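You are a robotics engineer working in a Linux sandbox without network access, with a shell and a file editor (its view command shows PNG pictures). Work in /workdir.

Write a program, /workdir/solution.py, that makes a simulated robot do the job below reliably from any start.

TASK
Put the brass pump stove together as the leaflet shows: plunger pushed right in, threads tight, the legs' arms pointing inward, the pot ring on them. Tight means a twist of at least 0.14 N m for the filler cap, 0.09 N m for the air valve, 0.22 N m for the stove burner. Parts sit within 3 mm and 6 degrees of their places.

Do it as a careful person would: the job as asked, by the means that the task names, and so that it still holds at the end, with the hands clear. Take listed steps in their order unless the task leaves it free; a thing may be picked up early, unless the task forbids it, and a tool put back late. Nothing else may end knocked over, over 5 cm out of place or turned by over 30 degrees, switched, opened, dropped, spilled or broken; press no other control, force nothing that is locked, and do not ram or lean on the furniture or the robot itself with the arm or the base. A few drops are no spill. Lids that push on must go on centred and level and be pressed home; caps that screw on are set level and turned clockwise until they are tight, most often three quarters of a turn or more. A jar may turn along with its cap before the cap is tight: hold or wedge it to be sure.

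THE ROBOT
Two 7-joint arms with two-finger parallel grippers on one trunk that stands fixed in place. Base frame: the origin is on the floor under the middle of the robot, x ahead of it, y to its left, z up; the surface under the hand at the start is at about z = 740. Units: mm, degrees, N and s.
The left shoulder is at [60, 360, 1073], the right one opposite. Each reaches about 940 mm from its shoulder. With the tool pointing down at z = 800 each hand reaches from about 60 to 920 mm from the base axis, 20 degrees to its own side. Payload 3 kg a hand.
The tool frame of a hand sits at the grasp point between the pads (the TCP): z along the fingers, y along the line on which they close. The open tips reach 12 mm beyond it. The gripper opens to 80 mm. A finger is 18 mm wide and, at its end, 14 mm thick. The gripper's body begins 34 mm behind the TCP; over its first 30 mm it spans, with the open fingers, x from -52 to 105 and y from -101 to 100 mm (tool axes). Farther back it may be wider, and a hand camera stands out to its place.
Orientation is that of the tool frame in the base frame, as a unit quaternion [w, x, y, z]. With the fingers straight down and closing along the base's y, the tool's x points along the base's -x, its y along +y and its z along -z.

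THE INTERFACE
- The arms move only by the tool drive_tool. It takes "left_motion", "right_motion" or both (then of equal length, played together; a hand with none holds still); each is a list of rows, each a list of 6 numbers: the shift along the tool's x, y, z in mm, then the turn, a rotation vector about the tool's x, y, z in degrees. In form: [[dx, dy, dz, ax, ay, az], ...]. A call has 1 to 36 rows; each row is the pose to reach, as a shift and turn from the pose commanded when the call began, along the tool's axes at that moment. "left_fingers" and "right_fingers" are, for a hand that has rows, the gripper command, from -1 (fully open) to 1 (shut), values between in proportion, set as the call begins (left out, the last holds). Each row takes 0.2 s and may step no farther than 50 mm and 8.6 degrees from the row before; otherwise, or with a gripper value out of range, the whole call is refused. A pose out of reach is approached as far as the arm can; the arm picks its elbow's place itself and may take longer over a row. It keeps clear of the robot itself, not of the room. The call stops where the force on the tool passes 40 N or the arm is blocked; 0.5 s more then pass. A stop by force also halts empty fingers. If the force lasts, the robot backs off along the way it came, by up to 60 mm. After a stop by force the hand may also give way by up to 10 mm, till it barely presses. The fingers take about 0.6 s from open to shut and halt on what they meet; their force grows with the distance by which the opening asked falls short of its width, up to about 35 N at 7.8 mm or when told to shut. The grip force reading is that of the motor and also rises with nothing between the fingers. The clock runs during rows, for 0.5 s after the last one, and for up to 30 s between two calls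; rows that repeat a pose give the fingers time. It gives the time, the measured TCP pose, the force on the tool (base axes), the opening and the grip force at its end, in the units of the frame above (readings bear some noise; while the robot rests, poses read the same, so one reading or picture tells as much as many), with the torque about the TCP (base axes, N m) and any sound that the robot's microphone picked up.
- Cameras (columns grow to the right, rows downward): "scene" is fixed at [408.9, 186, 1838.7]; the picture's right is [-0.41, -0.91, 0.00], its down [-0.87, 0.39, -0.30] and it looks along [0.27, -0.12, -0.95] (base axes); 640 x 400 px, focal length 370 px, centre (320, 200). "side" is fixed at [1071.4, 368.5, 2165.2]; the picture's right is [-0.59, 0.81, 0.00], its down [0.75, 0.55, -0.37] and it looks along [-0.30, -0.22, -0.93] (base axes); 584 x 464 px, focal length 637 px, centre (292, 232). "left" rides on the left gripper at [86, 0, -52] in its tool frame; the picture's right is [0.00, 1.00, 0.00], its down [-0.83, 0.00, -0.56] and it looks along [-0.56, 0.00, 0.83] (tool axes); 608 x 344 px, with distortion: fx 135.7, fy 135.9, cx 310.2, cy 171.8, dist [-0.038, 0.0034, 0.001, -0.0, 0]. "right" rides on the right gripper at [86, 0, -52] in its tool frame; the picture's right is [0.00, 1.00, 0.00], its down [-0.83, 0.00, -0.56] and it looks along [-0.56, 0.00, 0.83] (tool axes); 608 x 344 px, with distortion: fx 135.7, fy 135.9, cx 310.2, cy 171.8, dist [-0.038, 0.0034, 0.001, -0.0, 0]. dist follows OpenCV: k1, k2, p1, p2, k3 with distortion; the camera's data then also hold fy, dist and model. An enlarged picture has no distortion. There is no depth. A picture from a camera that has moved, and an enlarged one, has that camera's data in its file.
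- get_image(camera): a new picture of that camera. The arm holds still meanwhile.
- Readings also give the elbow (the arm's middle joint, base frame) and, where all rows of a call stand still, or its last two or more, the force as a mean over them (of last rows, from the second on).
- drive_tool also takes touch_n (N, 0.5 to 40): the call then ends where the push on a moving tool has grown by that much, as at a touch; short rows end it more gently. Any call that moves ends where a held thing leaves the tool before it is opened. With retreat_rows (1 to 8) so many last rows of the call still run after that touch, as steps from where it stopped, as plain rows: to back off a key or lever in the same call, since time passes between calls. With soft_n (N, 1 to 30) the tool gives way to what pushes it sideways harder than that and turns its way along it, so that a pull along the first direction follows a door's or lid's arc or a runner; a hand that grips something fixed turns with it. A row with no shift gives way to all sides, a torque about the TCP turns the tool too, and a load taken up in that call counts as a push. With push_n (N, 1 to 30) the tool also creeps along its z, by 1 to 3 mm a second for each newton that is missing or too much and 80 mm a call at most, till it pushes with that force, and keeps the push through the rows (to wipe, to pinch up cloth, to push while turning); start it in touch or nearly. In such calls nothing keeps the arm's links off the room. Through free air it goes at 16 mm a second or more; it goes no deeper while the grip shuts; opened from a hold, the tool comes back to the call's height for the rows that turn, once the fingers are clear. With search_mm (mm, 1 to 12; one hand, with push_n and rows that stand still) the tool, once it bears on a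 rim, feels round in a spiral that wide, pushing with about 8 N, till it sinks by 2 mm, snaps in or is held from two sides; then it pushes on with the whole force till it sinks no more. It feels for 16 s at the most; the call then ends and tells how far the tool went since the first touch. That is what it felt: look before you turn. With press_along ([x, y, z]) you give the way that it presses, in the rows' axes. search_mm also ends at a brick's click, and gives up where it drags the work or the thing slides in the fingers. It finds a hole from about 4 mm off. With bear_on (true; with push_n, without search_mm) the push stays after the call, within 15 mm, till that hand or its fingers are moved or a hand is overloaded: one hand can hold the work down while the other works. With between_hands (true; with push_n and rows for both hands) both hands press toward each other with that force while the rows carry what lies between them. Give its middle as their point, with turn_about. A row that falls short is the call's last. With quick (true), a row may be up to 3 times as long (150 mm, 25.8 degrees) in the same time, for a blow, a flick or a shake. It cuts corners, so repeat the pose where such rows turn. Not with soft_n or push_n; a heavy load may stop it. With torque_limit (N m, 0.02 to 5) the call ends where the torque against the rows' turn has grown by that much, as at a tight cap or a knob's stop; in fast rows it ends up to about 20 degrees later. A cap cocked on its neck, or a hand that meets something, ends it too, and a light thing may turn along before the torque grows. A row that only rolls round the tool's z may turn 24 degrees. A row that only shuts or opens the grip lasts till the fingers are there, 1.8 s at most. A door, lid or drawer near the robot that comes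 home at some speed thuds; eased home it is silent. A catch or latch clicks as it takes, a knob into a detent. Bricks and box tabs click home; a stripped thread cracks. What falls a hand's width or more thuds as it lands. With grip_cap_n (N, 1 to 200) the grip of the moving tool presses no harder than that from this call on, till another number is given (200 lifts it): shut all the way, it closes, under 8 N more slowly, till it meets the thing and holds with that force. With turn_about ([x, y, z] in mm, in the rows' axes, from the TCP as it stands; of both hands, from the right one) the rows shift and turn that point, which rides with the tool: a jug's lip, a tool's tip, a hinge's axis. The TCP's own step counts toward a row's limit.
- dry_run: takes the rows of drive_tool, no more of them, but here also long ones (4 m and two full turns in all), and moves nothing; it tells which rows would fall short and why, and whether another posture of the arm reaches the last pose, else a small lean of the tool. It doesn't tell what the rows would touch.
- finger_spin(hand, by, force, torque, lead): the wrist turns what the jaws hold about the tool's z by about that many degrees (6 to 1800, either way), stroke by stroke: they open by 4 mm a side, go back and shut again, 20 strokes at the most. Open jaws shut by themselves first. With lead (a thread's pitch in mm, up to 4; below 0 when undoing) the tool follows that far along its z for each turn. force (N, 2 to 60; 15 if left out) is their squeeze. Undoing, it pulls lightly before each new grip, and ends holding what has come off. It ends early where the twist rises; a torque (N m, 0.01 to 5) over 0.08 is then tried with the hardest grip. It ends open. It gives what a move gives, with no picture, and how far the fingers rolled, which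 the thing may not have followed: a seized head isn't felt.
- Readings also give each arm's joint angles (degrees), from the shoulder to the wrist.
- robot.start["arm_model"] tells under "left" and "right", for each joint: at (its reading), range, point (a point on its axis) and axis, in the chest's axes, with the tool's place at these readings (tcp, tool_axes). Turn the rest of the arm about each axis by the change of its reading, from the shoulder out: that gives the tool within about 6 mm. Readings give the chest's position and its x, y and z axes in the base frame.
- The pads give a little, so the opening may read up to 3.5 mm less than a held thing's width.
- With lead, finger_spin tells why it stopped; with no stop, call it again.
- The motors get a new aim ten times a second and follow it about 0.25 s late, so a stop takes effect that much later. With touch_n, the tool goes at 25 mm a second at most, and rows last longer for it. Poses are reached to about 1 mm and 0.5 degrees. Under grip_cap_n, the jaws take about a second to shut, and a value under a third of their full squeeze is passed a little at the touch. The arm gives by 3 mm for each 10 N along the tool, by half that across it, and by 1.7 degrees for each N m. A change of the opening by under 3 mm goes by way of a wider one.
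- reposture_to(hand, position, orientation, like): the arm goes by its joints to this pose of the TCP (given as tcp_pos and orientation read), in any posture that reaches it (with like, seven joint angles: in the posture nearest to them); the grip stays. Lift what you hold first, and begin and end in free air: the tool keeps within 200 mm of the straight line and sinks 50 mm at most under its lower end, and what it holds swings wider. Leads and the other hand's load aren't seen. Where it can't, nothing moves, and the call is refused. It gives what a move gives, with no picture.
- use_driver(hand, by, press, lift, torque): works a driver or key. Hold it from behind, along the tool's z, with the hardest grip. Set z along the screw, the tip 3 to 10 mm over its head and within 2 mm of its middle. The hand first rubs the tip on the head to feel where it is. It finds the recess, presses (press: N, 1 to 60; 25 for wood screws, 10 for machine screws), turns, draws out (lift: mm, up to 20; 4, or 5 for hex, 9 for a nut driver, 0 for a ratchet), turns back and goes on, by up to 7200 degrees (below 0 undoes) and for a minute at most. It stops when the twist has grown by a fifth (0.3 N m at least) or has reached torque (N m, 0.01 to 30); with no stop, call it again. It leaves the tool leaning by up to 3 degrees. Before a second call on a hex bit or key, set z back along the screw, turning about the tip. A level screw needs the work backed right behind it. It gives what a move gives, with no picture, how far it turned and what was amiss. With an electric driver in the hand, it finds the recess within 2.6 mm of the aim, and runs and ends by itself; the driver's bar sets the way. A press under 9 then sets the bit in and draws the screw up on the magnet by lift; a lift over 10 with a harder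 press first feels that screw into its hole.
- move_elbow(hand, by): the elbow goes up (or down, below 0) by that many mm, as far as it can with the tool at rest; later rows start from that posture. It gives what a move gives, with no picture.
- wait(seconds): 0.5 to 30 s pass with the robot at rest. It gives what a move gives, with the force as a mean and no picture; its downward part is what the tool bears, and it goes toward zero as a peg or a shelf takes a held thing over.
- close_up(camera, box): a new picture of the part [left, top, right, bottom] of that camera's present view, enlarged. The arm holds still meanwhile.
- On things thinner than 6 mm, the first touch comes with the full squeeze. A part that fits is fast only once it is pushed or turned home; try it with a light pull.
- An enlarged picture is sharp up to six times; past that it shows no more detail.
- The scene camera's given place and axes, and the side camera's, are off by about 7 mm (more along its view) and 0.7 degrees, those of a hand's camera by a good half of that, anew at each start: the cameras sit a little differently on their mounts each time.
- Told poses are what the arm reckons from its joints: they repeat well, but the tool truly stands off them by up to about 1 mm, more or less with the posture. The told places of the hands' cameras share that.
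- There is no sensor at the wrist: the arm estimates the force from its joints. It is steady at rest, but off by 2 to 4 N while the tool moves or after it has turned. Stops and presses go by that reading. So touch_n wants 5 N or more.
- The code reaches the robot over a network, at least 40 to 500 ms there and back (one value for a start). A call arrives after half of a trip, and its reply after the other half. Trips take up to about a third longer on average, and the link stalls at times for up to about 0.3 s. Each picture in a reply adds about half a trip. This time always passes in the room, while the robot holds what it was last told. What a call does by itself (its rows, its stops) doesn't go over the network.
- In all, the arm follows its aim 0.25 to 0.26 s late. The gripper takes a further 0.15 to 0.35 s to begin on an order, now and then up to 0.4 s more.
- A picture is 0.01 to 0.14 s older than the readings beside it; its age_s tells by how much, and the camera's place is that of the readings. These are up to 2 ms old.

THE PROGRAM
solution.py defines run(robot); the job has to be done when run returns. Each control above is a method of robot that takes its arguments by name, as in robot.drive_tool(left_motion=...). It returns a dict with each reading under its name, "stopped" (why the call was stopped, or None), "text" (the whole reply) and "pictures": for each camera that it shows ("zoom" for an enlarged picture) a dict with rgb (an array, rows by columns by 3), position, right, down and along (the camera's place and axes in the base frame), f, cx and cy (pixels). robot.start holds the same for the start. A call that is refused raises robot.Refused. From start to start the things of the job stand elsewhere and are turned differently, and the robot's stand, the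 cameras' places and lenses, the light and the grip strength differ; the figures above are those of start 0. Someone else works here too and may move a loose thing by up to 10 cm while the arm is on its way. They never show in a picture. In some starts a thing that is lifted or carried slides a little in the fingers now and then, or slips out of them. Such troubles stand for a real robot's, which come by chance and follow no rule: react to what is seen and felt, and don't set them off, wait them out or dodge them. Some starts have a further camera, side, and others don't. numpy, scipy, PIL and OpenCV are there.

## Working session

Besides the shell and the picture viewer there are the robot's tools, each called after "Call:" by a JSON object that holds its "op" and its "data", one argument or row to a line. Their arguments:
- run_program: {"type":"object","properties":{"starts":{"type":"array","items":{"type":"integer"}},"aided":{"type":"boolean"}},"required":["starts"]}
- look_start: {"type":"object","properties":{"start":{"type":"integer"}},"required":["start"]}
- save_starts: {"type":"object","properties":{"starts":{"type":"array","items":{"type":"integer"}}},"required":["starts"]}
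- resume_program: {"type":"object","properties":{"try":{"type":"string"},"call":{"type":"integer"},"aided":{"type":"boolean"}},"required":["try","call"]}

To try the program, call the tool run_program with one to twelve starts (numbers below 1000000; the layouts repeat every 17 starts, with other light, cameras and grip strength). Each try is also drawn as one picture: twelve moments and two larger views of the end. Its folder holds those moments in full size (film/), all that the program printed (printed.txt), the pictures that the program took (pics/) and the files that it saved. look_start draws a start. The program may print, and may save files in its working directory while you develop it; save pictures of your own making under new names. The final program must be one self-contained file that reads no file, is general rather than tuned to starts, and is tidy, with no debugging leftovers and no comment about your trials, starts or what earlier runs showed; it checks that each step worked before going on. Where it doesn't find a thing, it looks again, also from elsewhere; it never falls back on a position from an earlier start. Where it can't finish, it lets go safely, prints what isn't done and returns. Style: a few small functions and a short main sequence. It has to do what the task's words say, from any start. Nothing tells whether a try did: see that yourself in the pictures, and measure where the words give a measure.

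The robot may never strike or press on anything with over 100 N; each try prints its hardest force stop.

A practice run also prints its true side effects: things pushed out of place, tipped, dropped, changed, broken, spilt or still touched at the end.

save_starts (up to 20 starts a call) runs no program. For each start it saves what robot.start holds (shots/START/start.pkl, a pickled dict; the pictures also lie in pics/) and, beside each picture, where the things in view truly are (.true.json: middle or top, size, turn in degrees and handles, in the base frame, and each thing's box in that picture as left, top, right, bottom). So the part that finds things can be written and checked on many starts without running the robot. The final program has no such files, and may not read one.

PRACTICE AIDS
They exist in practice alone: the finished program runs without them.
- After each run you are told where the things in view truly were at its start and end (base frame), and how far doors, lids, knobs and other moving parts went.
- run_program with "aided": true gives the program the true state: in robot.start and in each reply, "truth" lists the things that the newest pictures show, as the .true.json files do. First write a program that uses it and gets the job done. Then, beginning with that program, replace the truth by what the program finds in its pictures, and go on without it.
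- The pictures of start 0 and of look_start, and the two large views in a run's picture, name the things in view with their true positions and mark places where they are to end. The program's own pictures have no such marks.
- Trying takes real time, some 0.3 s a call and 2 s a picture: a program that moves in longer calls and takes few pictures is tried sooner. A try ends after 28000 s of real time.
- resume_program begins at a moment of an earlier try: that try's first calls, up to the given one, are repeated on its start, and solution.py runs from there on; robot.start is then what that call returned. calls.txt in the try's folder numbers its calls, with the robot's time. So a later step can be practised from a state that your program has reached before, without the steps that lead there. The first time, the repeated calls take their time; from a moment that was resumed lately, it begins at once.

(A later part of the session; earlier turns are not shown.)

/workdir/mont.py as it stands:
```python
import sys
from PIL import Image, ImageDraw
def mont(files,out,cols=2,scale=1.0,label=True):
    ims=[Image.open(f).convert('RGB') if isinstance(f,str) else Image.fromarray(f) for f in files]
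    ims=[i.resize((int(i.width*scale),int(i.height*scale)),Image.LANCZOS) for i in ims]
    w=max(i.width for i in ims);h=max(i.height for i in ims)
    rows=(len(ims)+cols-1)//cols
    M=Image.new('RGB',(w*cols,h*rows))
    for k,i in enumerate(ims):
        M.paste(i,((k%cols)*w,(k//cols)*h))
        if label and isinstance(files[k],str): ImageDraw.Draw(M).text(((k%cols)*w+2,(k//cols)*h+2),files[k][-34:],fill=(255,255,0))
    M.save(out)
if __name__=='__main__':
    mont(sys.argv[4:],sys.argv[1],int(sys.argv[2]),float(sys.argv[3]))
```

```bash
cd /workdir; cat src/i_look.py src/j_handle.py
```

```text
# ---------------------------------------------------------------- looking

STATIONS = [(550, 110, -12, 0), (710, 130, -10, 12), (720, 350, 8, 12), (550, 360, 10, 0)]
OTHER_STATIONS = [(630, 20, 0, 5), (770, 20, -10, 20), (780, 240, 0, 15), (620, 250, 0, 0), (640, 390, 0, 5)]
ON_BURNER_BOARD = {PLUNGER: shift(-94, 39.5, 33) @ turn(x=90),
                   **{leg: at @ shift(0.5, 0, 12) @ turn(y=-2) for leg, at in zip(LEGS, HOLDERS)}}


def station(arm, x, y, yaw, lean):
    """The tool's pose that puts its camera high over a place on its own side."""
    return upright(x, arm.sign * y, TABLE + 340, arm.sign * yaw) @ turn(y=-lean) @ shift(*-MOUNT[:3, 3])


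def survey(robot):
    """Looks over the table with both hands and calibrates their cameras. Gives the room and the wide shots."""
    arms, wide, far, fingers = [Arm(robot, "left"), Arm(robot, "right")], [], [], {}
    for arm, other in (arms, arms[::-1]):
        arm.other = other
        other.glide(other.home, 45)
        for place in STATIONS:
            arm.glide(station(arm, *place), 45)
            wide.append((arm, arm.panorama()))
            far.append((arm, Shot(arm.enlarge((310, 202), 220), arm.pose @ arm.mount)))
        fingers[arm] = arm.enlarge((310, 236), 180)
    calibrate(wide + far, fingers)
    shots = [shot for _, shot in wide]
    return Room(arms, shots), shots


def viewpoints(room, arm, thing):
    """Two poses from which the hand's camera sees the thing well and from different sides."""
    obstacles, boxes, found = Obstacles(room, arm), hand_boxes(0, 80, 20), []
    for offset in product((-220, -150, -80, -10), (-150, -80, 0, 80, 150), (150, 210, 280)):
        eye = thing.middle + offset + UP * thing.shape.radius / 2
        pose = upright(*eye) @ shift(*-MOUNT[:3, 3])
        if offset[0] > -offset[2] and all(obstacles.admit(shift(z=z) @ pose, boxes) for z in (0, -20)):
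            hidden = sum(shape.hides(apply(inv(at), thing.points), apply(inv(at), eye)).mean()
                         for shape, at in screens_near(thing, thing.pose))
            found.append((np.linalg.norm(offset) / 60 + 3 * arm.posture(pose).strain + 8 * hidden, unit(offset), pose))
    if len(found) < 2:
        raise Trouble(f"there is no view of the {thing.name}")
    pair = min(combinations(found, 2), key=lambda p: p[0][0] + p[1][0] + max(50 - angle(p[0][1], p[1][1]), 0) / 6)
    return sorted((pose for *_, pose in pair), key=lambda pose: distance(pose[:3, 3], arm.pose[:3, 3]))


def inspect(room, thing):
    """Looks closely from two sides at where the thing should be, and notes how it lies if it is there."""
    arm, shots = min(room.arms, key=lambda arm: (bool(arm.load), distance(arm.shoulder, thing.middle))), []
    reach, step = 16 + thing.shape.radius / 8, 1.2 + thing.shape.radius / 50
    arm.open_wide()
    for pose in viewpoints(room, arm, thing):
        travel(room, arm, pose)
        shots.append(arm.shoot(thing.points, reach + 8))
    fits = best_fits(thing, [shift(z=z) @ thing.pose for z in (0, -4, 4, -8, 8)], shots, reach, step, 1)
    for tilt in thing.tilts:
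        fits += best_fits(thing, resting_poses(thing, thing.middle, tilt), shots, reach, step, 2)
    best = max(fits, key=lambda fit: fit.merit, default=Fit(None, 0, 0))
    thing.in_doubt = best.share < 0.36
    if not thing.in_doubt:
        thing.move_to(settled(thing, best.pose))
    return not thing.in_doubt


def locate(room, thing, shots):
    """Inspects the likeliest places in wide shots till the thing is found."""
    before, thing.pose, tried = thing.pose, None, []
    for fit in candidates(room, thing, shots):
        middle = apply(fit.pose, thing.shape.middle)
        fresh = all(distance(middle, other) > 12 for other in tried)
        if fit.share > 0.3 and len(tried) < 3 and fresh and room.from_edge([middle]) > 4:
            thing.pose = before
            thing.move_to(fit.pose)
            if inspect(room, thing):
                return True
            before, thing.pose, tried = thing.pose, None, [*tried, middle]
    thing.pose = before
    return False


def search(room, thing):
    """Looks for a thing from one station after another, beginning near where it last was."""
    last = np.array([700, 0, TABLE]) if thing.pose is None else thing.middle
    for places in (STATIONS, OTHER_STATIONS):
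        views, shots = [(arm, station(arm, *place)) for arm in room.arms if not arm.load for place in places], []
        for arm, pose in sorted(views, key=lambda view: distance(view[1][:3, 3], last)):
            arm.open_wide()
            travel(room, arm, pose)
            shots.append(arm.panorama())
            if len(shots) in (3, len(views)) and locate(room, thing, shots):
                return
    raise Trouble(f"the {thing.name} is nowhere to be seen")


def refind(room, thing):
    if thing.pose is None or not inspect(room, thing):
        search(room, thing)


def find_all(room, shots):
    """Finds the boards, what their holders carry, and then all that is loose."""
    find_boards(room, shots)
    for thing, at in ON_BURNER_BOARD.items() if BURNER_BOARD in known() else ():
        pose, leans = BURNER_BOARD.pose @ at, 3 * (thing in LEGS)
        fit = refine(thing.shape, pose, nearest_shots(shots, pose[:3, 3], 4), np.diag([3, 3, 0, leans, leans, 3]),
                     (4, 3, 2, 1, 0.7, 0.5))
        thing.pose, thing.in_doubt = (fit.pose, False) if fit.share > 0.25 else (None, True)
    for thing in 2 * [TANK, POT_RING, RING, DISH, BURNER, SPREADER, CAP, VALVE] + [PLUNGER, *LEGS]:
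        if thing.pose is None:
            locate(room, thing, shots)


def track(thing, shot, pivot, axis, slides, freedom):
    """Corrects the pose of a thing that may have turned about the axis and slid a little along two directions."""
    screens, stride = screens_near(thing, thing.pose), np.degrees(3.5 / thing.shape.radius)
    turns = [about(pivot, turn(*k * stride * axis)) for k in range(-5, 6) if k == 0 or axis.any()]
    rough = max((sweep(thing.shape, motion @ thing.pose, [shot], 10, 1.25, screens, slides) for motion in turns),
                key=lambda fit: fit.share)
    stay, jump = (refine(thing.shape, pose, [shot], freedom, screens=screens) for pose in (thing.pose, rough.pose))
    fit = jump if jump.share > stay.share + 0.03 else stay
    if fit.share < 0.26:
        raise Trouble(f"the {thing.name} is not where it was thought to be")
    thing.move_to(fit.pose)


def sight(arm, thing):
    """Corrects the pose of a thing at rest, or in the other hand, by one picture."""
    shot = arm.shoot(thing.points)
    if thing is arm.other.load:
        track(thing, shot, thing.middle, arm.other.pose[:3, 1], shot.pose[:3, :2].T, 2 * np.eye(6))
        arm.other.hold = inv(arm.other.pose) @ thing.pose
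    else:
        track(thing, shot, thing.middle, UP * bool(thing.period), AXES[:2], FLAT)


def sight_load(arm):
    """Corrects how the load sits in the hand: it may have sunk in the fingers or swung between them."""
    shot, across = arm.shoot(arm.load.points), arm.pose[:3, 1]
    freedom = block_diag([0.6 * cross(across, UP), 2 * across, 3 * UP], [*1.5 * AXES, 4 * across])
    track(arm.load, shot, (arm.pose @ PADS)[:3, 3], across, np.array([across, UP]), freedom)
    arm.hold = inv(arm.pose) @ arm.load.pose


# ---------------------------------------------------------------- handling


def holder(room, thing):
    return next((arm for arm in room.arms if arm.load is thing), None)


def take(room, thing, grasp):
    """Brings the hand to the thing, looks once more, and shuts the fingers on it."""
    arm, planned, thing.in_doubt = grasp.arm, thing.middle, True
    arm.set_fingers(grasp.opening)
    travel(room, arm, thing.pose @ grasp.at @ shift(z=-STAND_OFF))
    sight(arm, thing)
    if distance(thing.middle, planned) > 4 and thing is not arm.other.load:
        raise Trouble(f"the {thing.name} has moved")
    pose = thing.pose @ grasp.at
    near = pose @ shift(z=-28)
    arm.follow(arm.line(arm.pose, near, 5) + arm.line(near, pose, 4), touch_n=14)
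    if distance(arm.pose[:3, 3], pose[:3, 3]) > 3:
        raise Trouble(f"the fingers met something beside the {thing.name}")
    arm.set_fingers(0)
    if abs(arm.width - grasp.width) > min(3.5, grasp.width / 2):
        arm.set_fingers(grasp.opening)
        raise Trouble(f"the fingers missed the {thing.name}")
    if thing is arm.other.load:
        let_go(arm.other)
    arm.load, arm.hold, arm.held_width = thing, inv(arm.pose) @ thing.pose @ turn(z=grasp.skew), arm.width


def pick_up(room, thing, grasp):
    take(room, thing, grasp)
    if grasp.arm.glide(shift(z=STAND_OFF) @ grasp.arm.pose, 6):
        raise Trouble(f"the {thing.name} does not come free")


def let_go(arm):
    arm.load = None
    arm.set_fingers(arm.width + 12)
    arm.glide(arm.pose @ shift(z=-STAND_OFF))


def easiest(room, arm, goals):
    """The easiest of the goals for the load as it is held, or None."""
    grasp = Grasp(arm, inv(arm.hold), arm.width, 0)
    return best_goal(grasp, arm.load, goals, Obstacles(room, arm, arm.load), 0)[1]


def carry(room, arm, goals):
    """Brings the load over the easiest of the goals, and tells which that is."""
    if not (goal := easiest(room, arm, goals)):
        raise Trouble(f"the {arm.load.name} cannot be brought anywhere as it is held")
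    travel(room, arm, goal.hover() @ inv(arm.hold))
    return goal


def lower(arm, goal, depth, touch=7):
    """Moves the load toward the goal till it touches. Tells how many mm it stays short of it."""
    near, end = (goal.short_by(way) @ inv(arm.hold) for way in (goal.way, depth))
    arm.glide(near, 5, touch_n=15)
    arm.follow([near, near] + arm.line(near, end, 1.5), touch_n=touch)
    return (inv(goal.pose) @ arm.load.pose)[:3, 3] @ goal.axis


def set_down(room, arm, goals):
    thing, goal = arm.load, carry(room, arm, goals)
    if thing is not TANK:
        sight_load(arm)
    lower(arm, goal, -4, 15 if thing is TANK else 6)
    let_go(arm)
    refind(room, thing)


def widened(points, by):
    return (thin(points, 20)[:, None] + by * np.c_[polygon(8), np.zeros(8)]).reshape(-1, 3)


def stove_zone(pose):
    """Points all over the room that the work on a tank at that pose needs."""
    return widened(apply(pose, np.r_[TANK.shape.shell, np.outer(range(120, 281, 20), [1, 0, 0])]), 45)


def free_spots(room, thing, shunned):
    """For each arm a few level, roomy spots away from the shunned points, with their costs."""
    spots, radius = CELLS[::4, ::4].reshape(-1, 3), thing.shape.radius
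    floors = np.array([floor_under(spots + [*(radius + 10) * side, 0]) for side in polygon(12)])
    points = np.concatenate([shunned, *(other.points for other in known(thing, *BOARDS)),
                             *(board.points[board.points[:, 2] > TABLE + 14] for board in known(TANK, *PARTS))])
    space = np.minimum(cKDTree(points[:, :2]).query(spots[:, :2])[0] - 20, room.from_edge(spots) - 10) - radius
    for arm in room.arms:
        far = (distance(spots[:, :2], arm.shoulder[:2]) - 700).clip(0)
        cost = 60 / space.clip(1, 60) + (far / 50) ** 2 + distance(spots, thing.middle) / 200
        cost[(space < 5) | (np.ptp(floors, axis=0) > 0)] = np.inf
        yield from (([*spots[k, :2], floors[0, k]], cost[k]) for k in np.argsort(cost)[:24:8] if cost[k] < 30)


def free_goals(room, thing, shunned, cost=0):
    """Goals on free spots, with the thing stood upright or else left as it lies."""
    stances = [(EYE, 0)] * (0 in thing.tilts) + [(turn(*as_row(thing.pose)[3:]), 9)] * int(thing.pose[2, 2] < 0.7)
    return [Goal(shift(*spot - lowest * UP) @ turn(z=spin) @ lying, 6, cost + more + own, lying[2, :3])
            for spot, own in free_spots(room, thing, shunned) for stance, more in stances
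            for lying in [stance @ shift(*-thing.shape.middle)]
            for lowest in [apply(lying, thing.shape.skin)[:, 2].min()] for spin in range(0, 360, 45)]


MEETINGS = [Goal(shift(x, 0, TABLE + z) @ turn(x=side) @ turn(z=spin), 0, 12 + z / 100 - x / 100)
            for x, z, side, spin in product((640, 590), (270, 340), (90, -90), ANY_SIDE)]


def fetch(room, thing, goals):
    """Gives an arm that holds the thing so that it can reach one of the goals.

    Where no single grasp will do, the thing is first set down in a better place or passed to the other hand.
    """
    for _ in range(7):
        arm, meetings = holder(room, thing), MEETINGS * int(thing.pose[2, 2] < -0.2)
        spots = free_goals(room, thing, stove_zone(TANK.pose), 30 if thing in (VALVE, PLUNGER, *LEGS) else 8)
        if not arm:
            options = goals + meetings + spots * (thing in loose_parts())
            grasp = plan(room, thing, options)
            pick_up(room, thing, grasp) if grasp else make_way(room, thing, options)
        elif (goal := easiest(room, arm, goals + meetings + spots)) in goals:
            return arm
        elif goal in meetings and carry(room, arm, [goal]) and (grasp := plan(room, thing, goals)):
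            pick_up(room, thing, grasp)
        else:
            set_down(room, arm, spots)
    raise Trouble(f"no hand can get a good hold of the {thing.name}")


def move(room, thing, goals):
    set_down(room, fetch(room, thing, goals), goals)


def on_board(board):
    return [part for part in known(TANK, *TANK.riders, *BOARDS) if part.points[:, 2].min() > TABLE + 8
            and BOARD.contains(apply(inv(board.pose), [part.middle]) * [1, 1, 0] + UP)[0]]


def drag_board(room, pose):
    """Slides the burner board to a pose by the plunger's empty cradle."""
    board = BURNER_BOARD
    board.riders = on_board(board)
    if not (grasp := plan(room, board, [Goal(pose, 0)])):
        raise Trouble("the burner board cannot be taken hold of")
    take(room, board, grasp)
    grasp.arm.glide(pose @ inv(grasp.arm.hold), 4, touch_n=20)
    let_go(grasp.arm)
    refind(room, board)
    board.riders = ()


def board_aside(room, thing, goals):
    """The nearest free pose of the burner board at which it leaves room to take the thing, or None."""
    board, home = BURNER_BOARD, BURNER_BOARD.pose
    board.riders = on_board(board)
    others = cKDTree(np.concatenate([other.points for other in known(board, *board.riders)]))
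    slack, found = min(others.query(board.points)[0].min() - 4, 10), []
    for way in sorted(product(range(-60, 1, 30), range(-180, 181, 30), [0]), key=np.linalg.norm)[1:]:
        swept = np.concatenate([board.points + share * np.array(way) for share in (0.3, 0.6, 1)])
        if len(found) < 3 and others.query(swept)[0].min() > slack and room.from_edge(swept).min() > 10:
            board.move_to(shift(*way) @ home)
            if grasp := plan(room, thing, goals):
                found.append((grasp.cost, board.pose))
            board.move_to(home)
    board.riders = ()
    return min(found, key=lambda pair: pair[0], default=(0, None))[1]


def make_way(room, thing, goals):
    """Moves aside what keeps the hands from the thing or from its place."""
    wanted = np.r_[thing.points, apply(goals[0].hover(), thing.shape.shell)]
    gaps = {other: distance(wanted, other.middle).min() - other.shape.radius
            for other in known(thing, TANK, *TANK.riders, PLUNGER, *LEGS, *BOARDS)}
    for other in sorted(gaps, key=gaps.get):
        if gaps[other] < 130 and plan(room, thing, goals, other):
            return move(room, other, free_goals(room, other, np.r_[widened(wanted, 60), stove_zone(TANK.pose)]))
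    pose = board_aside(room, thing, goals) if PLUNGER in TANK.riders else None
    if pose is None:
        raise Trouble(f"no hand can get at the {thing.name}")
    drag_board(room, pose)


# ---------------------------------------------------------------- a good place for the tank


def loose_parts():
    return known(TANK, *TANK.riders, PLUNGER, POT_RING, *LEGS, *BOARDS)


def in_the_way(pose):
    """The loose parts that a tank at that pose would stand on or hem in, the tallest first."""
    def near(part, along_tube, gap):
        return distance(part.points[:, :2], apply(pose, (along_tube, 0, 0))[:2]).min() < gap

    return sorted((part for part in loose_parts() if near(part, 0, 112 if part.pose[2, 2] > 0.99 else 135)
                   or near(part, 100, 35) or part is BURNER and near(part, 160, 110)), key=lambda part: -part.middle[2])


def tank_cost(room, pose):
    """How awkward the job is with the tank at a pose."""
    left, right = (arm.shoulder[:2] for arm in room.arms)
    sockets = apply(pose, [at[:3, 3] for at in SOCKETS])
    far = np.array([distance(apply(pose, NECK[:3, 3])[:2], left) - 700, *distance(pose[:2, 3], [left, right]) - 720,
                    distance(sockets[:, :2], right).max() - 755, apply(pose, (200, 0, 0))[1] - 40,
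                    600 - distance(apply(pose, (200, 0, 0))[:2], right)])
    return ((far.clip(0) / 45) ** 2).sum() + (wrap(heading(pose[:3, 0]) + 105) / 45) ** 4


def tank_goals(room, stuck):
    """Goals at the best place for the tank, the best first; none if it is best left alone."""
    fixed = Obstacles(room, room.arms[1], TANK, *TANK.riders, *loose_parts(), alone=True)

    def stands_free(pose):
        points = apply(pose, TANK.shape.shell)
        return room.from_edge(points).min() > 15 and fixed.clear_of(points, 14)

    def cost(pose):
        clearing = sum(30 if part in stuck else 6 if part is VALVE or part.pose[2, 2] < 0.5 else 2.5
                       for part in in_the_way(pose))
        return tank_cost(room, pose) + clearing + 2 * (pose is not TANK.pose)

    poses = [shift(x, y, TABLE) @ turn(z=yaw)
             for x, y, yaw in product(range(640, 841, 20), range(-120, 141, 20), range(-180, -29, 15))]
    for pose in sorted(poses + [TANK.pose] * (not holder(room, TANK)), key=cost):
        pushes = (pose @ upright(x, 0, 43, 180) for x in (120, 160, 200))
        if (pose is TANK.pose or stands_free(pose)) and all(fixed.let_in(p, hand_boxes(20, 34, 10)) for p in pushes):
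            return [Goal(pose @ turn(z=yaw), 8, abs(yaw) / 40) for yaw in sorted(range(-180, 180, 15), key=abs)
                    if pose is not TANK.pose and stands_free(pose @ turn(z=yaw))]
    raise Trouble("there is no place to work on the tank")


def place_tank(room, tank):
    """Stands the tank where both hands can work on it, having moved aside what lies there."""
    stuck = []
    for _ in range(4):
        if not (goals := tank_goals(room, stuck)):
            return
        for part in in_the_way(goals[0].pose):
            spots = free_goals(room, part, stove_zone(goals[0].pose))
            move(room, part, spots) if plan(room, part, spots) else stuck.append(part)
        if not in_the_way(goals[0].pose):
            direct = holder(room, tank) or plan(room, tank, goals[:1])
            move(room, tank, goals[:1] if direct else [goal for goal in goals if not in_the_way(goal.pose)])
            stuck = []
```

```bash
cd /workdir; cat src/k_job.py dev/harness.py dev/build.py dev/ed.py dev/lg.py
```

```text
# ---------------------------------------------------------------- putting the stove together


def seat_goals(part):
    return [Goal(TANK.pose @ part.seat @ turn(z=spin), part.entry + 5) for spin in part.spins]


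def seat_error(part):
    """How far a part stands off its seat: along its axis, across it, and in degrees."""
    off = inv(TANK.pose @ part.seat) @ part.pose
    spin = 0 if part.spins == ANY_SIDE else np.abs(wrap(heading(off[:3, 0]) - np.array(part.spins))).min()
    return off[2, 3], np.hypot(*off[:2, 3]), max(angle(off[:3, 2], UP), spin)


def thread_length(part):
    return part.thread.turns * part.thread.lead if part.thread else 0


def insert(room, arm):
    """Sets the held part on its seat or thread, feeling for the opening where it meets a rim."""
    part, rest = arm.load, thread_length(arm.load)
    for _ in range(3):
        if part is PLUNGER:
            travel(room, arm, TANK.pose @ upright(30, 0, 190, 180))
            sight(arm, TANK)
        goal = carry(room, arm, seat_goals(part))
        seat = inv(TANK.pose) @ goal.pose
        sight_load(arm)
        if part is not PLUNGER:
            sight(arm, TANK)
        goal.pose = TANK.pose @ seat
        short = lower(arm, goal, rest - 3)
        if short > rest + 2:
            arm.drive(np.zeros((3, 6)), push_n=7, search_mm=4, press_along=(-arm.hold[:3, 2]).tolist())
            short = seat_error(part)[0]
        if short < rest + 2:
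            if part.thread:
                part.thread.to_go = 360 * part.thread.turns
            return let_go(arm)
        arm.glide(arm.pose @ shift(*(goal.way - short) * arm.hold[:3, 2]), 4)
    raise Trouble(f"the {part.name} does not go into its place")


def free_yaws(room, arm, part):
    """The cost, and the lowest and highest yaw, of the longest free swing of the hand about a part on its thread."""
    obstacles, grip = Obstacles(room, arm, part), part.grips[0]
    point = apply(TANK.pose @ part.seat @ grip.at @ PADS, UP)
    posture, boxes = arm.posture(upright(*point)), hand_boxes(grip.width, part.thread.opening, 2)
    yaws = np.arange(-140, 141, 10) - posture.roll - 45 * arm.sign
    runs, _ = ndimage.label([obstacles.admit(upright(*point, yaw), boxes) for yaw in yaws])
    if not runs.any():
        return np.inf, 0, 0
    low, high = yaws[runs == np.bincount(runs)[1:].argmax() + 1][[0, -1]]
    return 4 * posture.strain - (high - low) / 100 + distance(arm.pose[:3, 3], point) / 1000, low, high


def stroke(arm, part, degrees, bear_down):
    """Grips, turns and opens again. Tells how far the hand turned and, at the thread's end, with what twist."""
    thread, final = part.thread, part.thread.to_go < 5
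    arm.set_fingers(0, 22 if part is VALVE else 200)
    turned = arm.roll(degrees, thread.lead, **({"push_n": 8} if bear_down else {}))
    thread.to_go -= turned
    # Only a tight valve pries the fingers apart.
    felt = arm.width > part.grips[0].width + 1.5 if part is VALVE else final
    held = felt and arm.twist()
    arm.set_fingers(thread.opening)
    return turned, felt and held - arm.twist()


def is_tight(part, twists):
    """Whether the last twists show a tight thread. One alone is too noisy for that, unless it pried the fingers."""
    return (twists[-1] if part is VALVE else np.median(twists[-5:])) > part.thread.tight


def screw(room, part):
    """Turns a part clockwise, stroke by stroke, till it is tight."""
    thread, period = part.thread, part.period or 1
    (_, low, high), arm = min(((free_yaws(room, arm, part), arm) for arm in room.arms), key=lambda pair: pair[0])
    if high - low < period + 25:
        raise Trouble(f"there is no room to turn the {part.name}")
    yaw, twists, stood = high - (high - heading(part.pose[:3, 0])) % period, [0] * 5, TANK.pose

    def on_part():
        rise = max(thread.to_go, 0) / 360 * thread.lead
        return upright(*apply(TANK.pose @ part.seat @ part.grips[0].at @ PADS, rise * UP), yaw)

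    arm.set_fingers(thread.opening)
    travel(room, arm, shift(z=STAND_OFF) @ on_part())
    sight(arm, TANK)
    arm.glide(shift(z=22) @ on_part(), 5)
    arm.glide(on_part(), 3, touch_n=14)
    while not is_tight(part, twists):
        if len(twists) > 40:
            raise Trouble(f"the {part.name} does not get tight")
        if yaw - low < 20:
            back = (high - yaw) // period * period
            yaw += back
            arm.roll(-back)
        sight(arm, TANK)
        arm.glide(on_part())
        turns_along = angle(TANK.pose[:3, 0], stood[:3, 0]) > 3
        turned, twist = stroke(arm, part, min(yaw - low, max(thread.to_go, 18)), turns_along)
        yaw, twists = yaw - turned, [*twists, twist]
    part.pose = shift(*(TANK.pose @ part.seat)[:3, 3]) @ turn(z=yaw)
    let_go(arm)


def check_seat(room, part):
    """Looks at a part on the stove, and tells how far it stands off its seat."""
    arm = min(room.arms, key=lambda arm: distance(arm.pose[:3, 3], part.middle))
    arm.open_wide()
    before = TANK.pose
    sight(arm, TANK)
    part.pose = TANK.pose @ inv(before) @ part.pose
    shot, axis = arm.shoot(part.points), (TANK.pose @ part.seat)[:3, 2]
    across = unit(cross(axis, part.middle - shot.eye))
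    freedom = block_diag([0.4 * cross(across, axis), 2 * across, 3 * axis], [*3 * AXES, 10 * axis])
    track(part, shot, part.middle, axis * bool(part.period), np.array([across, axis]), freedom)
    return seat_error(part)


def is_near_seat(part):
    """Whether a part is on its seat, or on the thread that leads there."""
    along, across, degrees = seat_error(part)
    return np.hypot(max(abs(along) - thread_length(part), 0), across) < 2.5 and degrees < (12 if part.thread else 6)


def fit_part(room, part):
    """Brings one part from wherever it lies onto its seat, tightens it, and checks how it sits."""
    if holder(room, part) or not is_near_seat(part):
        insert(room, fetch(room, part, seat_goals(part)))
        check_seat(room, part)
    if part.thread and is_near_seat(part):
        screw(room, part)
        check_seat(room, part)
    along, across, degrees = seat_error(part)
    if np.hypot(along, across) > 2.5 or degrees > 6:
        raise Trouble(f"the {part.name} sits {np.hypot(along, across):.1f} mm and {degrees:.0f} degrees off its place")
    TANK.riders, part.in_doubt = (*TANK.riders, part), False


def recover(room, thing):
    """Gets the hands clear after a trouble, and rid of all but the thing in hand."""
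    for arm in sorted(room.arms, key=lambda arm: bool(arm.load)):
        if arm.load in (None, *BOARDS) and distance(arm.pose[:3, 3], arm.home[:3, 3]) > 20:
            let_go(arm)
        elif arm.load is thing:
            travel(room, arm, arm.home)
        elif arm.load:
            set_down(room, arm, free_goals(room, arm.load, stove_zone(TANK.pose)))
    TANK.in_doubt = thing.in_doubt = True


def persist(room, step, thing):
    """Tries a step on a thing till it has worked, or till there is little hope that it will."""
    for attempt in range(5):
        try:
            if attempt:
                recover(room, thing)
            for other in (TANK, thing, *known()):
                if other.in_doubt and not holder(room, other):
                    refind(room, other)
            step(room, thing)
            return True
        except (Trouble, room.arms[0].robot.Refused) as trouble:
            print(f"Trouble: {trouble}.")
    return False


def restore_board(room, board):
    if distance(board.pose[:3, 3], room.board_home[:3, 3]) > 15:
        drag_board(room, room.board_home)


def assemble(room):
    if not TANK.riders:
        persist(room, place_tank, TANK)
    for part in PARTS[len(TANK.riders):]:
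        done = persist(room, fit_part, part)
        persist(room, restore_board, BURNER_BOARD)
        if not done:
            break
    for arm in room.arms:
        travel(room, arm, arm.home)


def run(robot):
    room, shots = survey(robot)
    find_all(room, shots)
    del shots
    room.board_home = BURNER_BOARD.pose
    assemble(room)

# ======== dev harness
import pickle, time, sys, traceback, builtins
np.set_printoptions(suppress=True, linewidth=200, precision=1)
cv2.setNumThreads(1)
ALL = (*BOARDS, TANK, *PARTS)
TN = dict(zip(ALL, ['burner board', 'grate board', 'brass stove tank', 'filler cap', 'air valve', 'pump plunger', 'spirit dish', 'stove burner', 'flame ring', 'flame spreader'] + 3 * ['stove leg'] + ['pot ring']))
G = globals()
class Proxy:
    def __init__(s, robot, n):
        s.r, s.start, s.Refused, s.n, s.truth, s.last = robot, robot.start, robot.Refused, n, [], robot.start
    def __getattr__(s, name):
        def call(**k):
            s.n += 1
            r = getattr(s.r, name)(**k)
            if name == 'close_up': s.truth = r.get('truth') or []
            else:
                s.last = r
                builtins.print(s.n, name, *[np.round(r[h + x]).astype(int) for h in ('left', 'right') for x in ('_tcp_pos', '_joint angles', '_elbow')], file=open('trace.txt', 'a'))
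                if r.get('stopped'): log('   stop', r['stopped'][:75])
                if 'search_mm' in k: log('   search', [l[:90] for l in r['text'].split('\n') if 'first touch' in l])
                for l in r['text'].split('\n'):
                    if any(w in l for w in ('sound', 'thud', 'click', 'crack', 'heard')): log('   SOUND', l[:100])
            return r
        return call
def log(*a):
    with open('log.txt', 'a') as f: builtins.print('#%d %ds' % (P.n, P.last.get('time_s', 0)), *a, file=f)
def print(*a):
    log('!!', *a); builtins.print(*a)
def err(th):
    ts = [t for t in P.truth if t['name'] == TN[th]]
    if not ts or th.pose is None: return ''
    c = apply(th.pose, (th.shape.low + th.shape.high) / 2)
    t = min(ts, key=lambda t: distance(c, t['centre']))
    yaw = ' yaw%.1f' % ((heading(th.pose[:3, 0]) - t['yaw'] + th.period / 2) % th.period - th.period / 2) if th.period and th not in BOARDS else ''
    return 'ERR%s tilt %.0f/%d%s' % (c - t['centre'], angle(th.pose[:3, 2], UP), t['tilt'], yaw)
def overlay(shot, th, pose):
    im = (255 * (shot.rgb / 255) ** .7).astype('u1')
    pts, px, n, d, w = shot.trace(th.shape, pose, screens_near(th, pose))
    if len(px):
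        _, m = shot.nearest_edges(px, n, d, max(.9, .4 * shot.scale(apply(pose, th.shape.middle))))
        for (x, y), q in zip(px.round().astype(int), m): im[y, x] = (0, 255, 0) if q > .4 else (255, 0, 255)
    return im[..., ::-1]
def keep(tag, th, shots, before, **more):
    cv2.imwrite('v%04d.jpg' % P.n, np.vstack([overlay(s, th, th.pose) for s in shots]), [1, 90])
    pickle.dump(dict(tag=tag, name=th.name, before=before, after=th.pose, poses=[t.pose for t in ALL], truth=P.truth, **more,
                     shots=[(cv2.imencode('.png', s.rgb)[1], s.focal, s.centre, s.pose, [(sh is PALM, p) for sh, p in s.screens]) for s in shots]), open('s%04d.pkl' % P.n, 'wb'))
def hook(name, owner=None):
    def deco(g):
        f = getattr(owner, name) if owner else G[name]
        h = lambda *a, **k: g(f, *a, **k)
        setattr(owner, name, h) if owner else G.__setitem__(name, h)
    return deco
FITS, SHOTS = [], []
@hook('refine')
def _(f, *a, **k):
    r = f(*a, **k); FITS.append(r.share); return r
@hook('shoot', Arm)
def _(f, *a, **k):
    r = f(*a, **k); SHOTS[:] = SHOTS[-1:] + [r]; return r
@hook('track')
def _(f, th, shot, *a):
    before, who = th.pose, sys._getframe(2).f_code.co_name; FITS.clear()
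    try: return f(th, shot, *a)
    finally:
        log('  ', who, th.name, 'sh', '/'.join('%.2f' % x for x in FITS), 'd', th.middle - apply(before, th.shape.middle), as_row(th.pose @ inv(before))[3:], err(th)); keep(who, th, [shot], before, args=a)
@hook('inspect')
def _(f, room, th):
    before = th.pose; FITS.clear(); r = f(room, th)
    log('  inspect', th.name, r, 'sh', '/'.join('%.2f' % x for x in sorted(FITS)[::-1][:3]), th.middle, 'tilt%.0f yaw%.0f' % (angle(th.pose[:3, 2], UP), heading(th.pose[:3, 0])), 'd%.0f' % distance(th.middle, apply(before, th.shape.middle)), err(th)); keep('inspect', th, SHOTS, before); return r
@hook('take')
def _(f, room, th, g):
    log(' take', th.name, g.arm.side, lean_and_yaw(th.pose @ g.at), 'at', g.at[:3, 3], 'open%.0f cost%.1f' % (g.opening, g.cost)); f(room, th, g); log('   width', g.arm.width)
@hook('lower')
def _(f, arm, *a, **k):
    r = f(arm, *a, **k); log('   lower short %.1f' % r, lean_and_yaw(arm.pose), 'F', P.last[arm.side + '_ft_force']); return r
@hook('check_seat')
def _(f, room, th):
    r = f(room, th); log('   seat', np.array(r)); return r
@hook('stroke')
def _(f, arm, th, *a):
    r = f(arm, th, *a)
    if th.thread.to_go < 10 or r[1]:
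        if P.truth: arm.shoot(TANK.points)
        log('   togo %.0f twist %.2f' % (th.thread.to_go, r[1]), [t['yaw'] for t in P.truth if t['name'] in (TN[TANK], TN[th], TN[CAP])])
    return r
@hook('persist')
def _(f, room, step, th):
    if step is not restore_board: log('STEP', step.__name__, th.name, 'cpu%d real%d' % (time.process_time(), time.time() - T0)); save(room)
    if STOP == th.name and step is fit_part: raise SystemExit
    return f(room, step, th)
def save(room):
    idx = lambda t: ALL.index(t) if t else None
    pickle.dump(dict(things=[(t.pose, [idx(r) for r in t.riders], t.in_doubt) for t in ALL], room={k: v for k, v in room.__dict__.items() if k != 'arms'},
                     arms=[dict({k: v for k, v in a.__dict__.items() if k not in ('robot', 'other')}, load=idx(a.load)) for a in room.arms]), open('ck%d.pkl' % P.n, 'wb'))
def restore(path):
    d = pickle.load(open(path, 'rb')); room = Room.__new__(Room); room.__dict__ = d['room']; room.arms = [Arm.__new__(Arm), Arm.__new__(Arm)]
    for t, (p, r, q) in zip(ALL, d['things']): t.pose, t.riders, t.in_doubt = p, tuple(ALL[i] for i in r), q
    for a, o, s in zip(room.arms, room.arms[::-1], d['arms']):
        a.__dict__ = dict(s, robot=P, other=o, load=None if s['load'] is None else ALL[s['load']])
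    for a in room.arms: a.note(P.start); a.home = upright(570, 350 * a.sign, 1120)
    return room
@hook('run')
def _(f, robot):
    global P, T0
    T0 = time.time(); P = Proxy(robot, RESUME[1] if RESUME else 0)
    try:
        if RESUME: assemble(restore('/workdir/runs/%s/ck%d.pkl' % RESUME))
        else: f(P)
    except SystemExit: pass
    except Exception: print("CRASH", repr(sys.exc_info()[1]), [(x.name, x.lineno) for x in traceback.extract_tb(sys.exc_info()[2]) if x.name not in ("_", "<lambda>")][-5:])
    log('END cpu%d real%d' % (time.process_time(), time.time() - T0))
# build.py [final] | [stop=NAME] [resume=RUN:CALL]
import sys,glob
o=dict(a.split('=') for a in sys.argv[1:] if '=' in a)
s=''.join(open(f).read() for f in sorted(glob.glob('/workdir/src/*.py'))).rstrip('\n')+'\n'
if 'final' not in sys.argv:
    r=o.get('resume');s+='\nSTOP=%r\nRESUME=%r\n'%(o.get('stop'),r and (r.split(':')[0],int(r.split(':')[1])))+open('/workdir/dev/harness.py').read()
compile(s,'s','exec');open('/workdir/solution.py','w').write(s)
def sub(f,a,b):
    f='/workdir/src/'+[x for x in __import__('os').listdir('/workdir/src') if x.startswith(f)][0]
    s=open(f).read();assert s.count(a)==1,(f,s.count(a),a);open(f,'w').write(s.replace(a,b))
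def func(f,name,new):
    "replace a top-level function or class"
    import re
    f='/workdir/src/'+[x for x in __import__('os').listdir('/workdir/src') if x.startswith(f)][0]
    s=open(f).read();m=re.search(r'^(def|class) '+name+r'\b.*?(?=\n\n\n|\Z)',s,re.S|re.M);assert m,name
    open(f,'w').write((s[:m.start()]+new.strip('\n')+s[m.end():]).replace('\n\n\n\n\n\n','\n\n\n'))
# lg.py RUN [from [to]] : compact log; unremarkable sights are left out unless -a
import sys,re,glob
A=[a for a in sys.argv[1:] if a[0]!='-'];lo=int(A[1]) if len(A)>1 else 0;hi=int(A[2]) if len(A)>2 else 1e9
for f in sorted(glob.glob(f'/workdir/runs/{A[0]}/log.txt')):
  print('==',f[14:-8]);out=''
  for l in open(f):
    m=re.match(r'#(\d+) (\d+)s (.*)',l)
    if not m:out+='\n'+l.rstrip();continue
    n,t,r=int(m[1]),m[2],re.sub(r'\s+',' ',m[3]).replace('[ ','[').replace(' ]',']').strip()
    if not lo<=n<=hi:continue
    r=re.sub(r'-?0\.(?=[ \]])','0',r)
    for w in('filler ','air ','pump ','spirit ','flame '):r=r.replace(w,'')
    r=re.sub(r'stop stopped in row (\d+) \(\w+ hand\): the force on the tool changed.*',r'touch\1',r)
    if '-a' not in sys.argv:
        e=re.search(r'ERR\[(.*?)\] tilt (\d+)/(\d+)',r);sh=re.search(r'sh ([\d./]+)',r);d=re.search(r' d \[(.*?)\] \[(.*?)\]',r)
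        big=lambda s:max(abs(float(x)) for x in s.split())
        if sh and 'False' not in r and max(map(float,sh[1].split('/')))>(.42 if 'inspect' in r else .36) and not(e and(big(e[1])>1.7 or abs(int(e[2])-int(e[3]))>2)) and not(d and(big(d[1])>1.7 or big(d[2])>3)):continue
        if r.startswith(('width','touch')):continue
        if r.startswith('seat'):r='seat'+r[5:]
        r=re.sub(r' F \[.*','',r);r=re.sub(r' at \[.*?\]','',r);r=re.sub(r'(lower short \S+) .*',r'\1',r).replace('lower short ','low')
        r=re.sub(r'take (.*?) (l|r)\w+ \[(\S+) (\S+) (\S+)\] open(\d+) cost.*',lambda m:'take %s %s^%.0f'%(m[1],m[2].upper(),(float(m[3])**2+float(m[4])**2)**.5),r)
    if r.startswith(('STEP','END')):out+=f'\n#{n} {t}s '+re.sub(r'STEP (fit_part )?','',r if 'END' in r else r.split(' cpu')[0]).upper()
    elif len(r)>45 or '-a' in sys.argv or r[:2]=='!!':out+=f'\n  #{n} '+r
    else:out+='; '+r
  print(out.strip('\n'))
```

```bash
cd /workdir; cat dev/t6.py dev/t6all.sh dev/why.py dev/off.py; ls runs | tail -30
```

```text
# offline: whole job with a perfect kinematic robot and no vision
from off import *
import off
def fake_drive(s,rows,**o):
    rows=np.array(rows,float);d=np.diff(np.r_[np.zeros((1,6)),rows],axis=0)
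    assert len(rows)<=36 and np.linalg.norm(d[:,:3],axis=1).max()<=50,rows
    R=Rotation.from_rotvec(np.r_[np.zeros((1,3)),rows[:,3:]],degrees=True);m=np.degrees((R[:-1].inv()*R[1:]).magnitude()).max()
    assert m<=(8.6 if np.abs(rows[:,3:5]).max()>0 else 24),m
    CL[0]+=.2*len(rows)+.8;s.note_pose(s.pose@as_pose(rows[-1]+[0,0,0,0,0,0]))
    if sys._getframe(2).f_code.co_name=='lower':s.note_pose(s.pose@s.hold@shift(*3*np.array(sys._getframe(2).f_locals["goal"].axis))@inv(s.hold))
    return False
def fake_fingers(s,opening,force=200):
    L=sys._getframe(1).f_locals;CL[0]+=1.5
    s.width=min(opening,80) or (L.get('grasp') or L['part'].grips[0]).width
def fake_roll(s,deg,lead=0,**o):
    r=real_roll(s,deg,lead,**o);return r
real_roll=Arm.roll;Arm.drive,Arm.set_fingers,Arm.roll=fake_drive,fake_fingers,fake_roll;Arm.shoot=lambda s,*a:type('S',(),dict(eye=(s.pose@MOUNT)[:3,3],pose=s.pose@MOUNT))
off.is_tight=lambda p,t:p.thread.to_go<-10;Arm.twist=Arm.raise_elbow=lambda s:0
off.track=lambda *a,**k:None
def fake_inspect(room,thing):
    arm=min(room.arms,key=lambda arm:distance(arm.shoulder,thing.middle));arm.open_wide()
    for pose in viewpoints(room,arm,thing):travel(room,arm,pose)
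    thing.in_doubt=False;thing.move_to(settled(thing,thing.pose));return True
off.inspect=fake_inspect
def wrapf(name,show):
    f=getattr(off,name)
    def g(*a,**k):
        r=f(*a,**k);O.append(show(r,*a));return r
    setattr(off,name,g)
short=lambda t:t.name.split()[-1][:4] if t is not POT_RING else 'pot'
lean=lambda a:('^%d'%angle(a.pose[:3,2],-UP))*int(angle(a.pose[:3,2],-UP)>4)
wrapf('take',lambda r,room,t,g:'%s:%s%s%s'%(short(t),g.arm.side[0].upper(),lean(g.arm),'!'*int(g.opening<g.width+10)))
wrapf('carry',lambda r,room,a,goals:'>'+lean(a)+('(%d,%d,%d)'%(*r.pose[:2,3],heading(r.pose[:3,0])))*int(r.pose[2,3]<760 and a.load not in LEGS))
wrapf('drag_board',lambda r,room,p:'(%d,%d)'%tuple(p[:2,3]))
O=[];CL=[0]
def once(room,step,*things):
    try:return step(room,*things) or True
    except Trouble as e:O.append("TROUBLE "+str(e))
off.persist=once
def from_ck(name):
    d=pickle.load(open('/workdir/runs/%s/ck%s.pkl'%tuple(name.split(':')),'rb'));room=Room.__new__(Room);room.__dict__=d['room'];r=FakeRobot(0);room.arms=[Arm(r,s) for s in('left','right')]
    for t,(p,k,q) in zip(ALL,d['things']):t.pose,t.riders,t.in_doubt=p,tuple(ALL[i] for i in k),q
    for a,o,s in zip(room.arms,room.arms[::-1],d['arms']):a.other=o;a.pose,a.width,a.mount=s['pose'],s['width'],s['mount']
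    return r,room
def setup(n):
    if ':' in str(n):return from_ck(n)
    n=int(n)
    r=FakeRobot(n);arms=[Arm(r,s) for s in('left','right')];arms[0].other,arms[1].other=arms[::-1]
    for a in arms:a.pose=a.home
    like={1:3,15:3,6:0,10:0,13:0}.get(n,n);P,R=pickle.load(open(f'/workdir/runs/020_start{like}/found.pkl','rb'));room=Room.__new__(Room);room.__dict__=R;room.arms=arms
    for t in (*BOARDS,TANK,*PARTS):t.pose,t.riders=P.get(t.name),()
    T={}
    for f in glob.glob(f'/workdir/shots/{n}/pics/*.true.json'):
        j=json.load(open(f))
        for t in (j if isinstance(j,list) else j['things']):T[t['name']]=t
    for k,t in T.items():
        th=NAME.get(k)
        if th and (like!=n or t['tilt']==180 or th.pose is None or th is VALVE):
            th.pose=tpose(t)
            if t['tilt']==73:th.pose=shift(*t['centre'])@turn(z=100)@turn(x=73)@shift(z=-34)
            th.pose=settled(th,th.pose)
    for t,at in ON_BURNER_BOARD.items():t.pose=BURNER_BOARD.pose@at
    for t in known():t.in_doubt=False
    return r,room
for n in sys.argv[1:] if __name__=='__main__' else []:
    O.clear();CL[0]=0;t0=time.time();r,room=setup(n)
    off.survey=lambda r:(room,[]);off.find_all=lambda room,s:[fake_inspect(room,t) for t in(TANK,POT_RING,RING,DISH,BURNER,SPREADER,CAP,VALVE) if ':' not in n];off.print=lambda *a:O.append('\n   '+str(a[0]))
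    try:run(r)
    except Trouble as e:O.append('FATAL '+str(e))
    print(n,'cpu%d sim%d'%(time.time()-t0,CL[0]),' '.join(O).replace(' >','>').replace('> ',' '),flush=True)
export OMP_NUM_THREADS=1; cd /workdir/dev; echo "$@" | tr ' ' '\n' | xargs -P2 -I{} sh -c 'timeout 150 python t6.py {} 2>&1 | tail -4 | grep . || echo {} timeout'
from t6 import *
from collections import Counter
def why(self,pose,boxes):
    posture=self.arm.posture(pose)
    if not np.isfinite(posture.strain):return 'reach'
    if self.admit(pose,boxes):return ''
    def who(p):
        return min([(distance(apply(t.pose,t.shape.skin),p).min(),short(t)) for t in known()]+[(.1,'room/arm')])[1]
    q=apply(inv(pose),self.points);q[:,1]=abs(q[:,1])
    for k,b in enumerate(boxes):
        m=((q>=b[0])&(q<=b[1])).all(1)&(self.points[:,2]>743)
        if m.any():return 'box%d:%s'%(k,who(self.points[m][0]))
    balls=np.r_[apply(pose,[(0,0,-165),(0,0,-215)]),apply(posture.forearm,FOREARM)];d,i=self.tree.query(balls);m=d<[58,58,80,72,72,72,72]
    if m.any():return 'ball%d:%s'%(m.argmax(),who(self.points[i[m.argmax()]]))
    return 'table/wall'
def ways_in(p):return [p,p@shift(z=-20),p@shift(z=-45),shift(z=45)@p,*(shift(z=r)@q for r in(25,75,130) for q in(p,p@shift(z=-45)))]
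def explain(room,th,goals,arms=None,k=6):
    G=grasps(th,goals,arms or room.arms);print(th.name,len(G))
    for g in G[:k]:
        ob=Obstacles(room,g.arm,th);e=eased(g,th,ob);B=hand_boxes(g.width,g.width+8,1.5)
        s=[(i,w) for i,q in enumerate(ways_in(th.pose@g.at@shift(z=-4.5))) if (w:=why(ob,q,B))][:3]
        if e:
            B=hand_boxes(g.width,g.width+12,3);s=Counter()
            for goal in goals:
                poses=[goal.pose@shift(z=way)@e.at for way in np.linspace(0,goal.way,4)]
                s[next(('%d %s'%(i,w) for i,p in enumerate((*poses,goal.hover()@e.at,*ways_in(poses[0]))) if (w:=why(ob,p,B))),'OK')]+=1
        print('  ',g.arm.side[0],round(g.cost,1),lean_and_yaw(th.pose@g.at).round(),dict(s))
# offline helpers on recorded surveys
import sys,glob,pickle,time,json;sys.path.insert(0,'/workdir/dev');sys.path.insert(0,'/workdir')
from mont import mont
for f in sorted(glob.glob('/workdir/src/*.py')):exec(compile(open(f).read(),f,'exec'))
np.set_printoptions(suppress=True,linewidth=200,precision=2)
STARTS=(0,2,3,4,5,7,8,9,11,12,14,16)
class FakeRobot:
    def __init__(s,n):s.start=pickle.load(open(f'/workdir/shots/{n}/start.pkl','rb'))
def load(n,cache=True):
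    L=pickle.load(open(f'/workdir/runs/020_start{n}/log.pkl','rb'));r=FakeRobot(n);A={s:Arm(r,s) for s in('left','right')};V=[];F={};truth={}
    for p in L:
        a=A[p['side']];a.pose,a.width=p['tool'],p['width']
        if p['tag']=='fing':F[a]=p;continue
        V.append((a,Shot(p,a.pose@MOUNT,a.screens())));V[-1][1].tag=p['tag']
        for t in p.get('truth') or []:truth[t['name'],tuple(t['centre'])]=t
    for f in glob.glob(f'/workdir/shots/{n}/pics/*.true.json'):
        j=json.load(open(f))
        for t in (j if isinstance(j,list) else j['things']):truth[t['name'],tuple(t['centre'])]=t
    fn=f'/workdir/runs/020_start{n}/mounts.pkl'
    if cache:
        M=pickle.load(open(fn,'rb'))
        for a,s in V:s.pose=s.pose@inv(MOUNT)@M[a.side]
    else:
        calibrate(V,F);pickle.dump({s:a.mount for s,a in A.items()},open(fn,'wb'))
    return A,[s for _,s in V],list(truth.values())
def draw(shot,items,s=1,flip=True,gam=.7):
    im=cv2.resize((255*(shot.rgb/255)**gam).astype('u1'),None,fx=s,fy=s,interpolation=cv2.INTER_CUBIC)
    for k,(sh,T) in enumerate(items):
        pts,px,n,d,w=shot.trace(sh,T,items[:k]+items[k+1:])
        if len(px)==0:continue
        _,m=shot.nearest_edges(px,n,d,max(.9,.4*shot.scale(apply(T,sh.middle))))
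        for u,q in zip(px,m):
            x,y=np.round((u+.5)*s-.5).astype(int);im[y,x]=(0,255,0) if q>.4 else (255,0,255)
    return im[::-1,::-1].copy() if flip else im
NAME={'brass stove tank':TANK,'pump plunger':PLUNGER,'spirit dish':DISH,'flame ring':RING,'flame spreader':SPREADER,'pot ring':POT_RING,'filler cap':CAP,'air valve':VALVE,'stove burner':BURNER,'burner board':BURNER_BOARD,'grate board':GRATE_BOARD,'stove leg':LEGS[0]}
def centre(th,P=None):return apply(th.pose if P is None else P,(th.shape.low+th.shape.high)/2)
def tpose(t):
    th=NAME[t['name']];R=turn(z=t['yaw']+90*(th in BOARDS))
    if th is PLUNGER:R=R@turn(x=-90)
    elif th in LEGS:R=R@turn(y=-2)
    elif t['tilt']==180:R=R@turn(x=180)
    return shift(*t['centre'])@R@shift(*-centre(th,EYE))
ALL=(*BOARDS,TANK,*PARTS)
def rec(f):
    "a record of the harness: sets all poses; gives dict with thing and shots"
    d=pickle.load(open(f if f[0]=='/' else '/workdir/runs/'+f,'rb'))
    for t,p in zip(ALL,d['poses']):t.pose,t.riders=p,()
    d['thing']=[t for t in ALL if t.name==d['name']][0]
    d['shots']=[Shot(dict(rgb=cv2.imdecode(b,1),f=f,cx=c[0]+.5,cy=c[1]+.5),p,[(PALM if k else ONE_FINGER,q) for k,q in sc]) for b,f,c,p,sc in d['shots']]
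    return d
def recs(pat,name=None,tag=None):
    for f in sorted(glob.glob(f'/workdir/runs/{pat}/s[0-9]*.pkl')):
        d=pickle.load(open(f,'rb'))
        if name in(None,d['name']) and tag in(None,d['tag']):yield dict(rec(f),file=f[14:])
009_start10
010_start6
011_start6
012_start6
013_start6
014_start6
015_start6
016_start6
017_start6
018_start6
019_start11
020_start0
020_start11
020_start12
020_start14
020_start16
020_start2
020_start3
020_start4
020_start5
020_start7
020_start8
020_start9
021_start1
021_start6
022_start1
023_start1
024_start1
025_start1
026_start1
```

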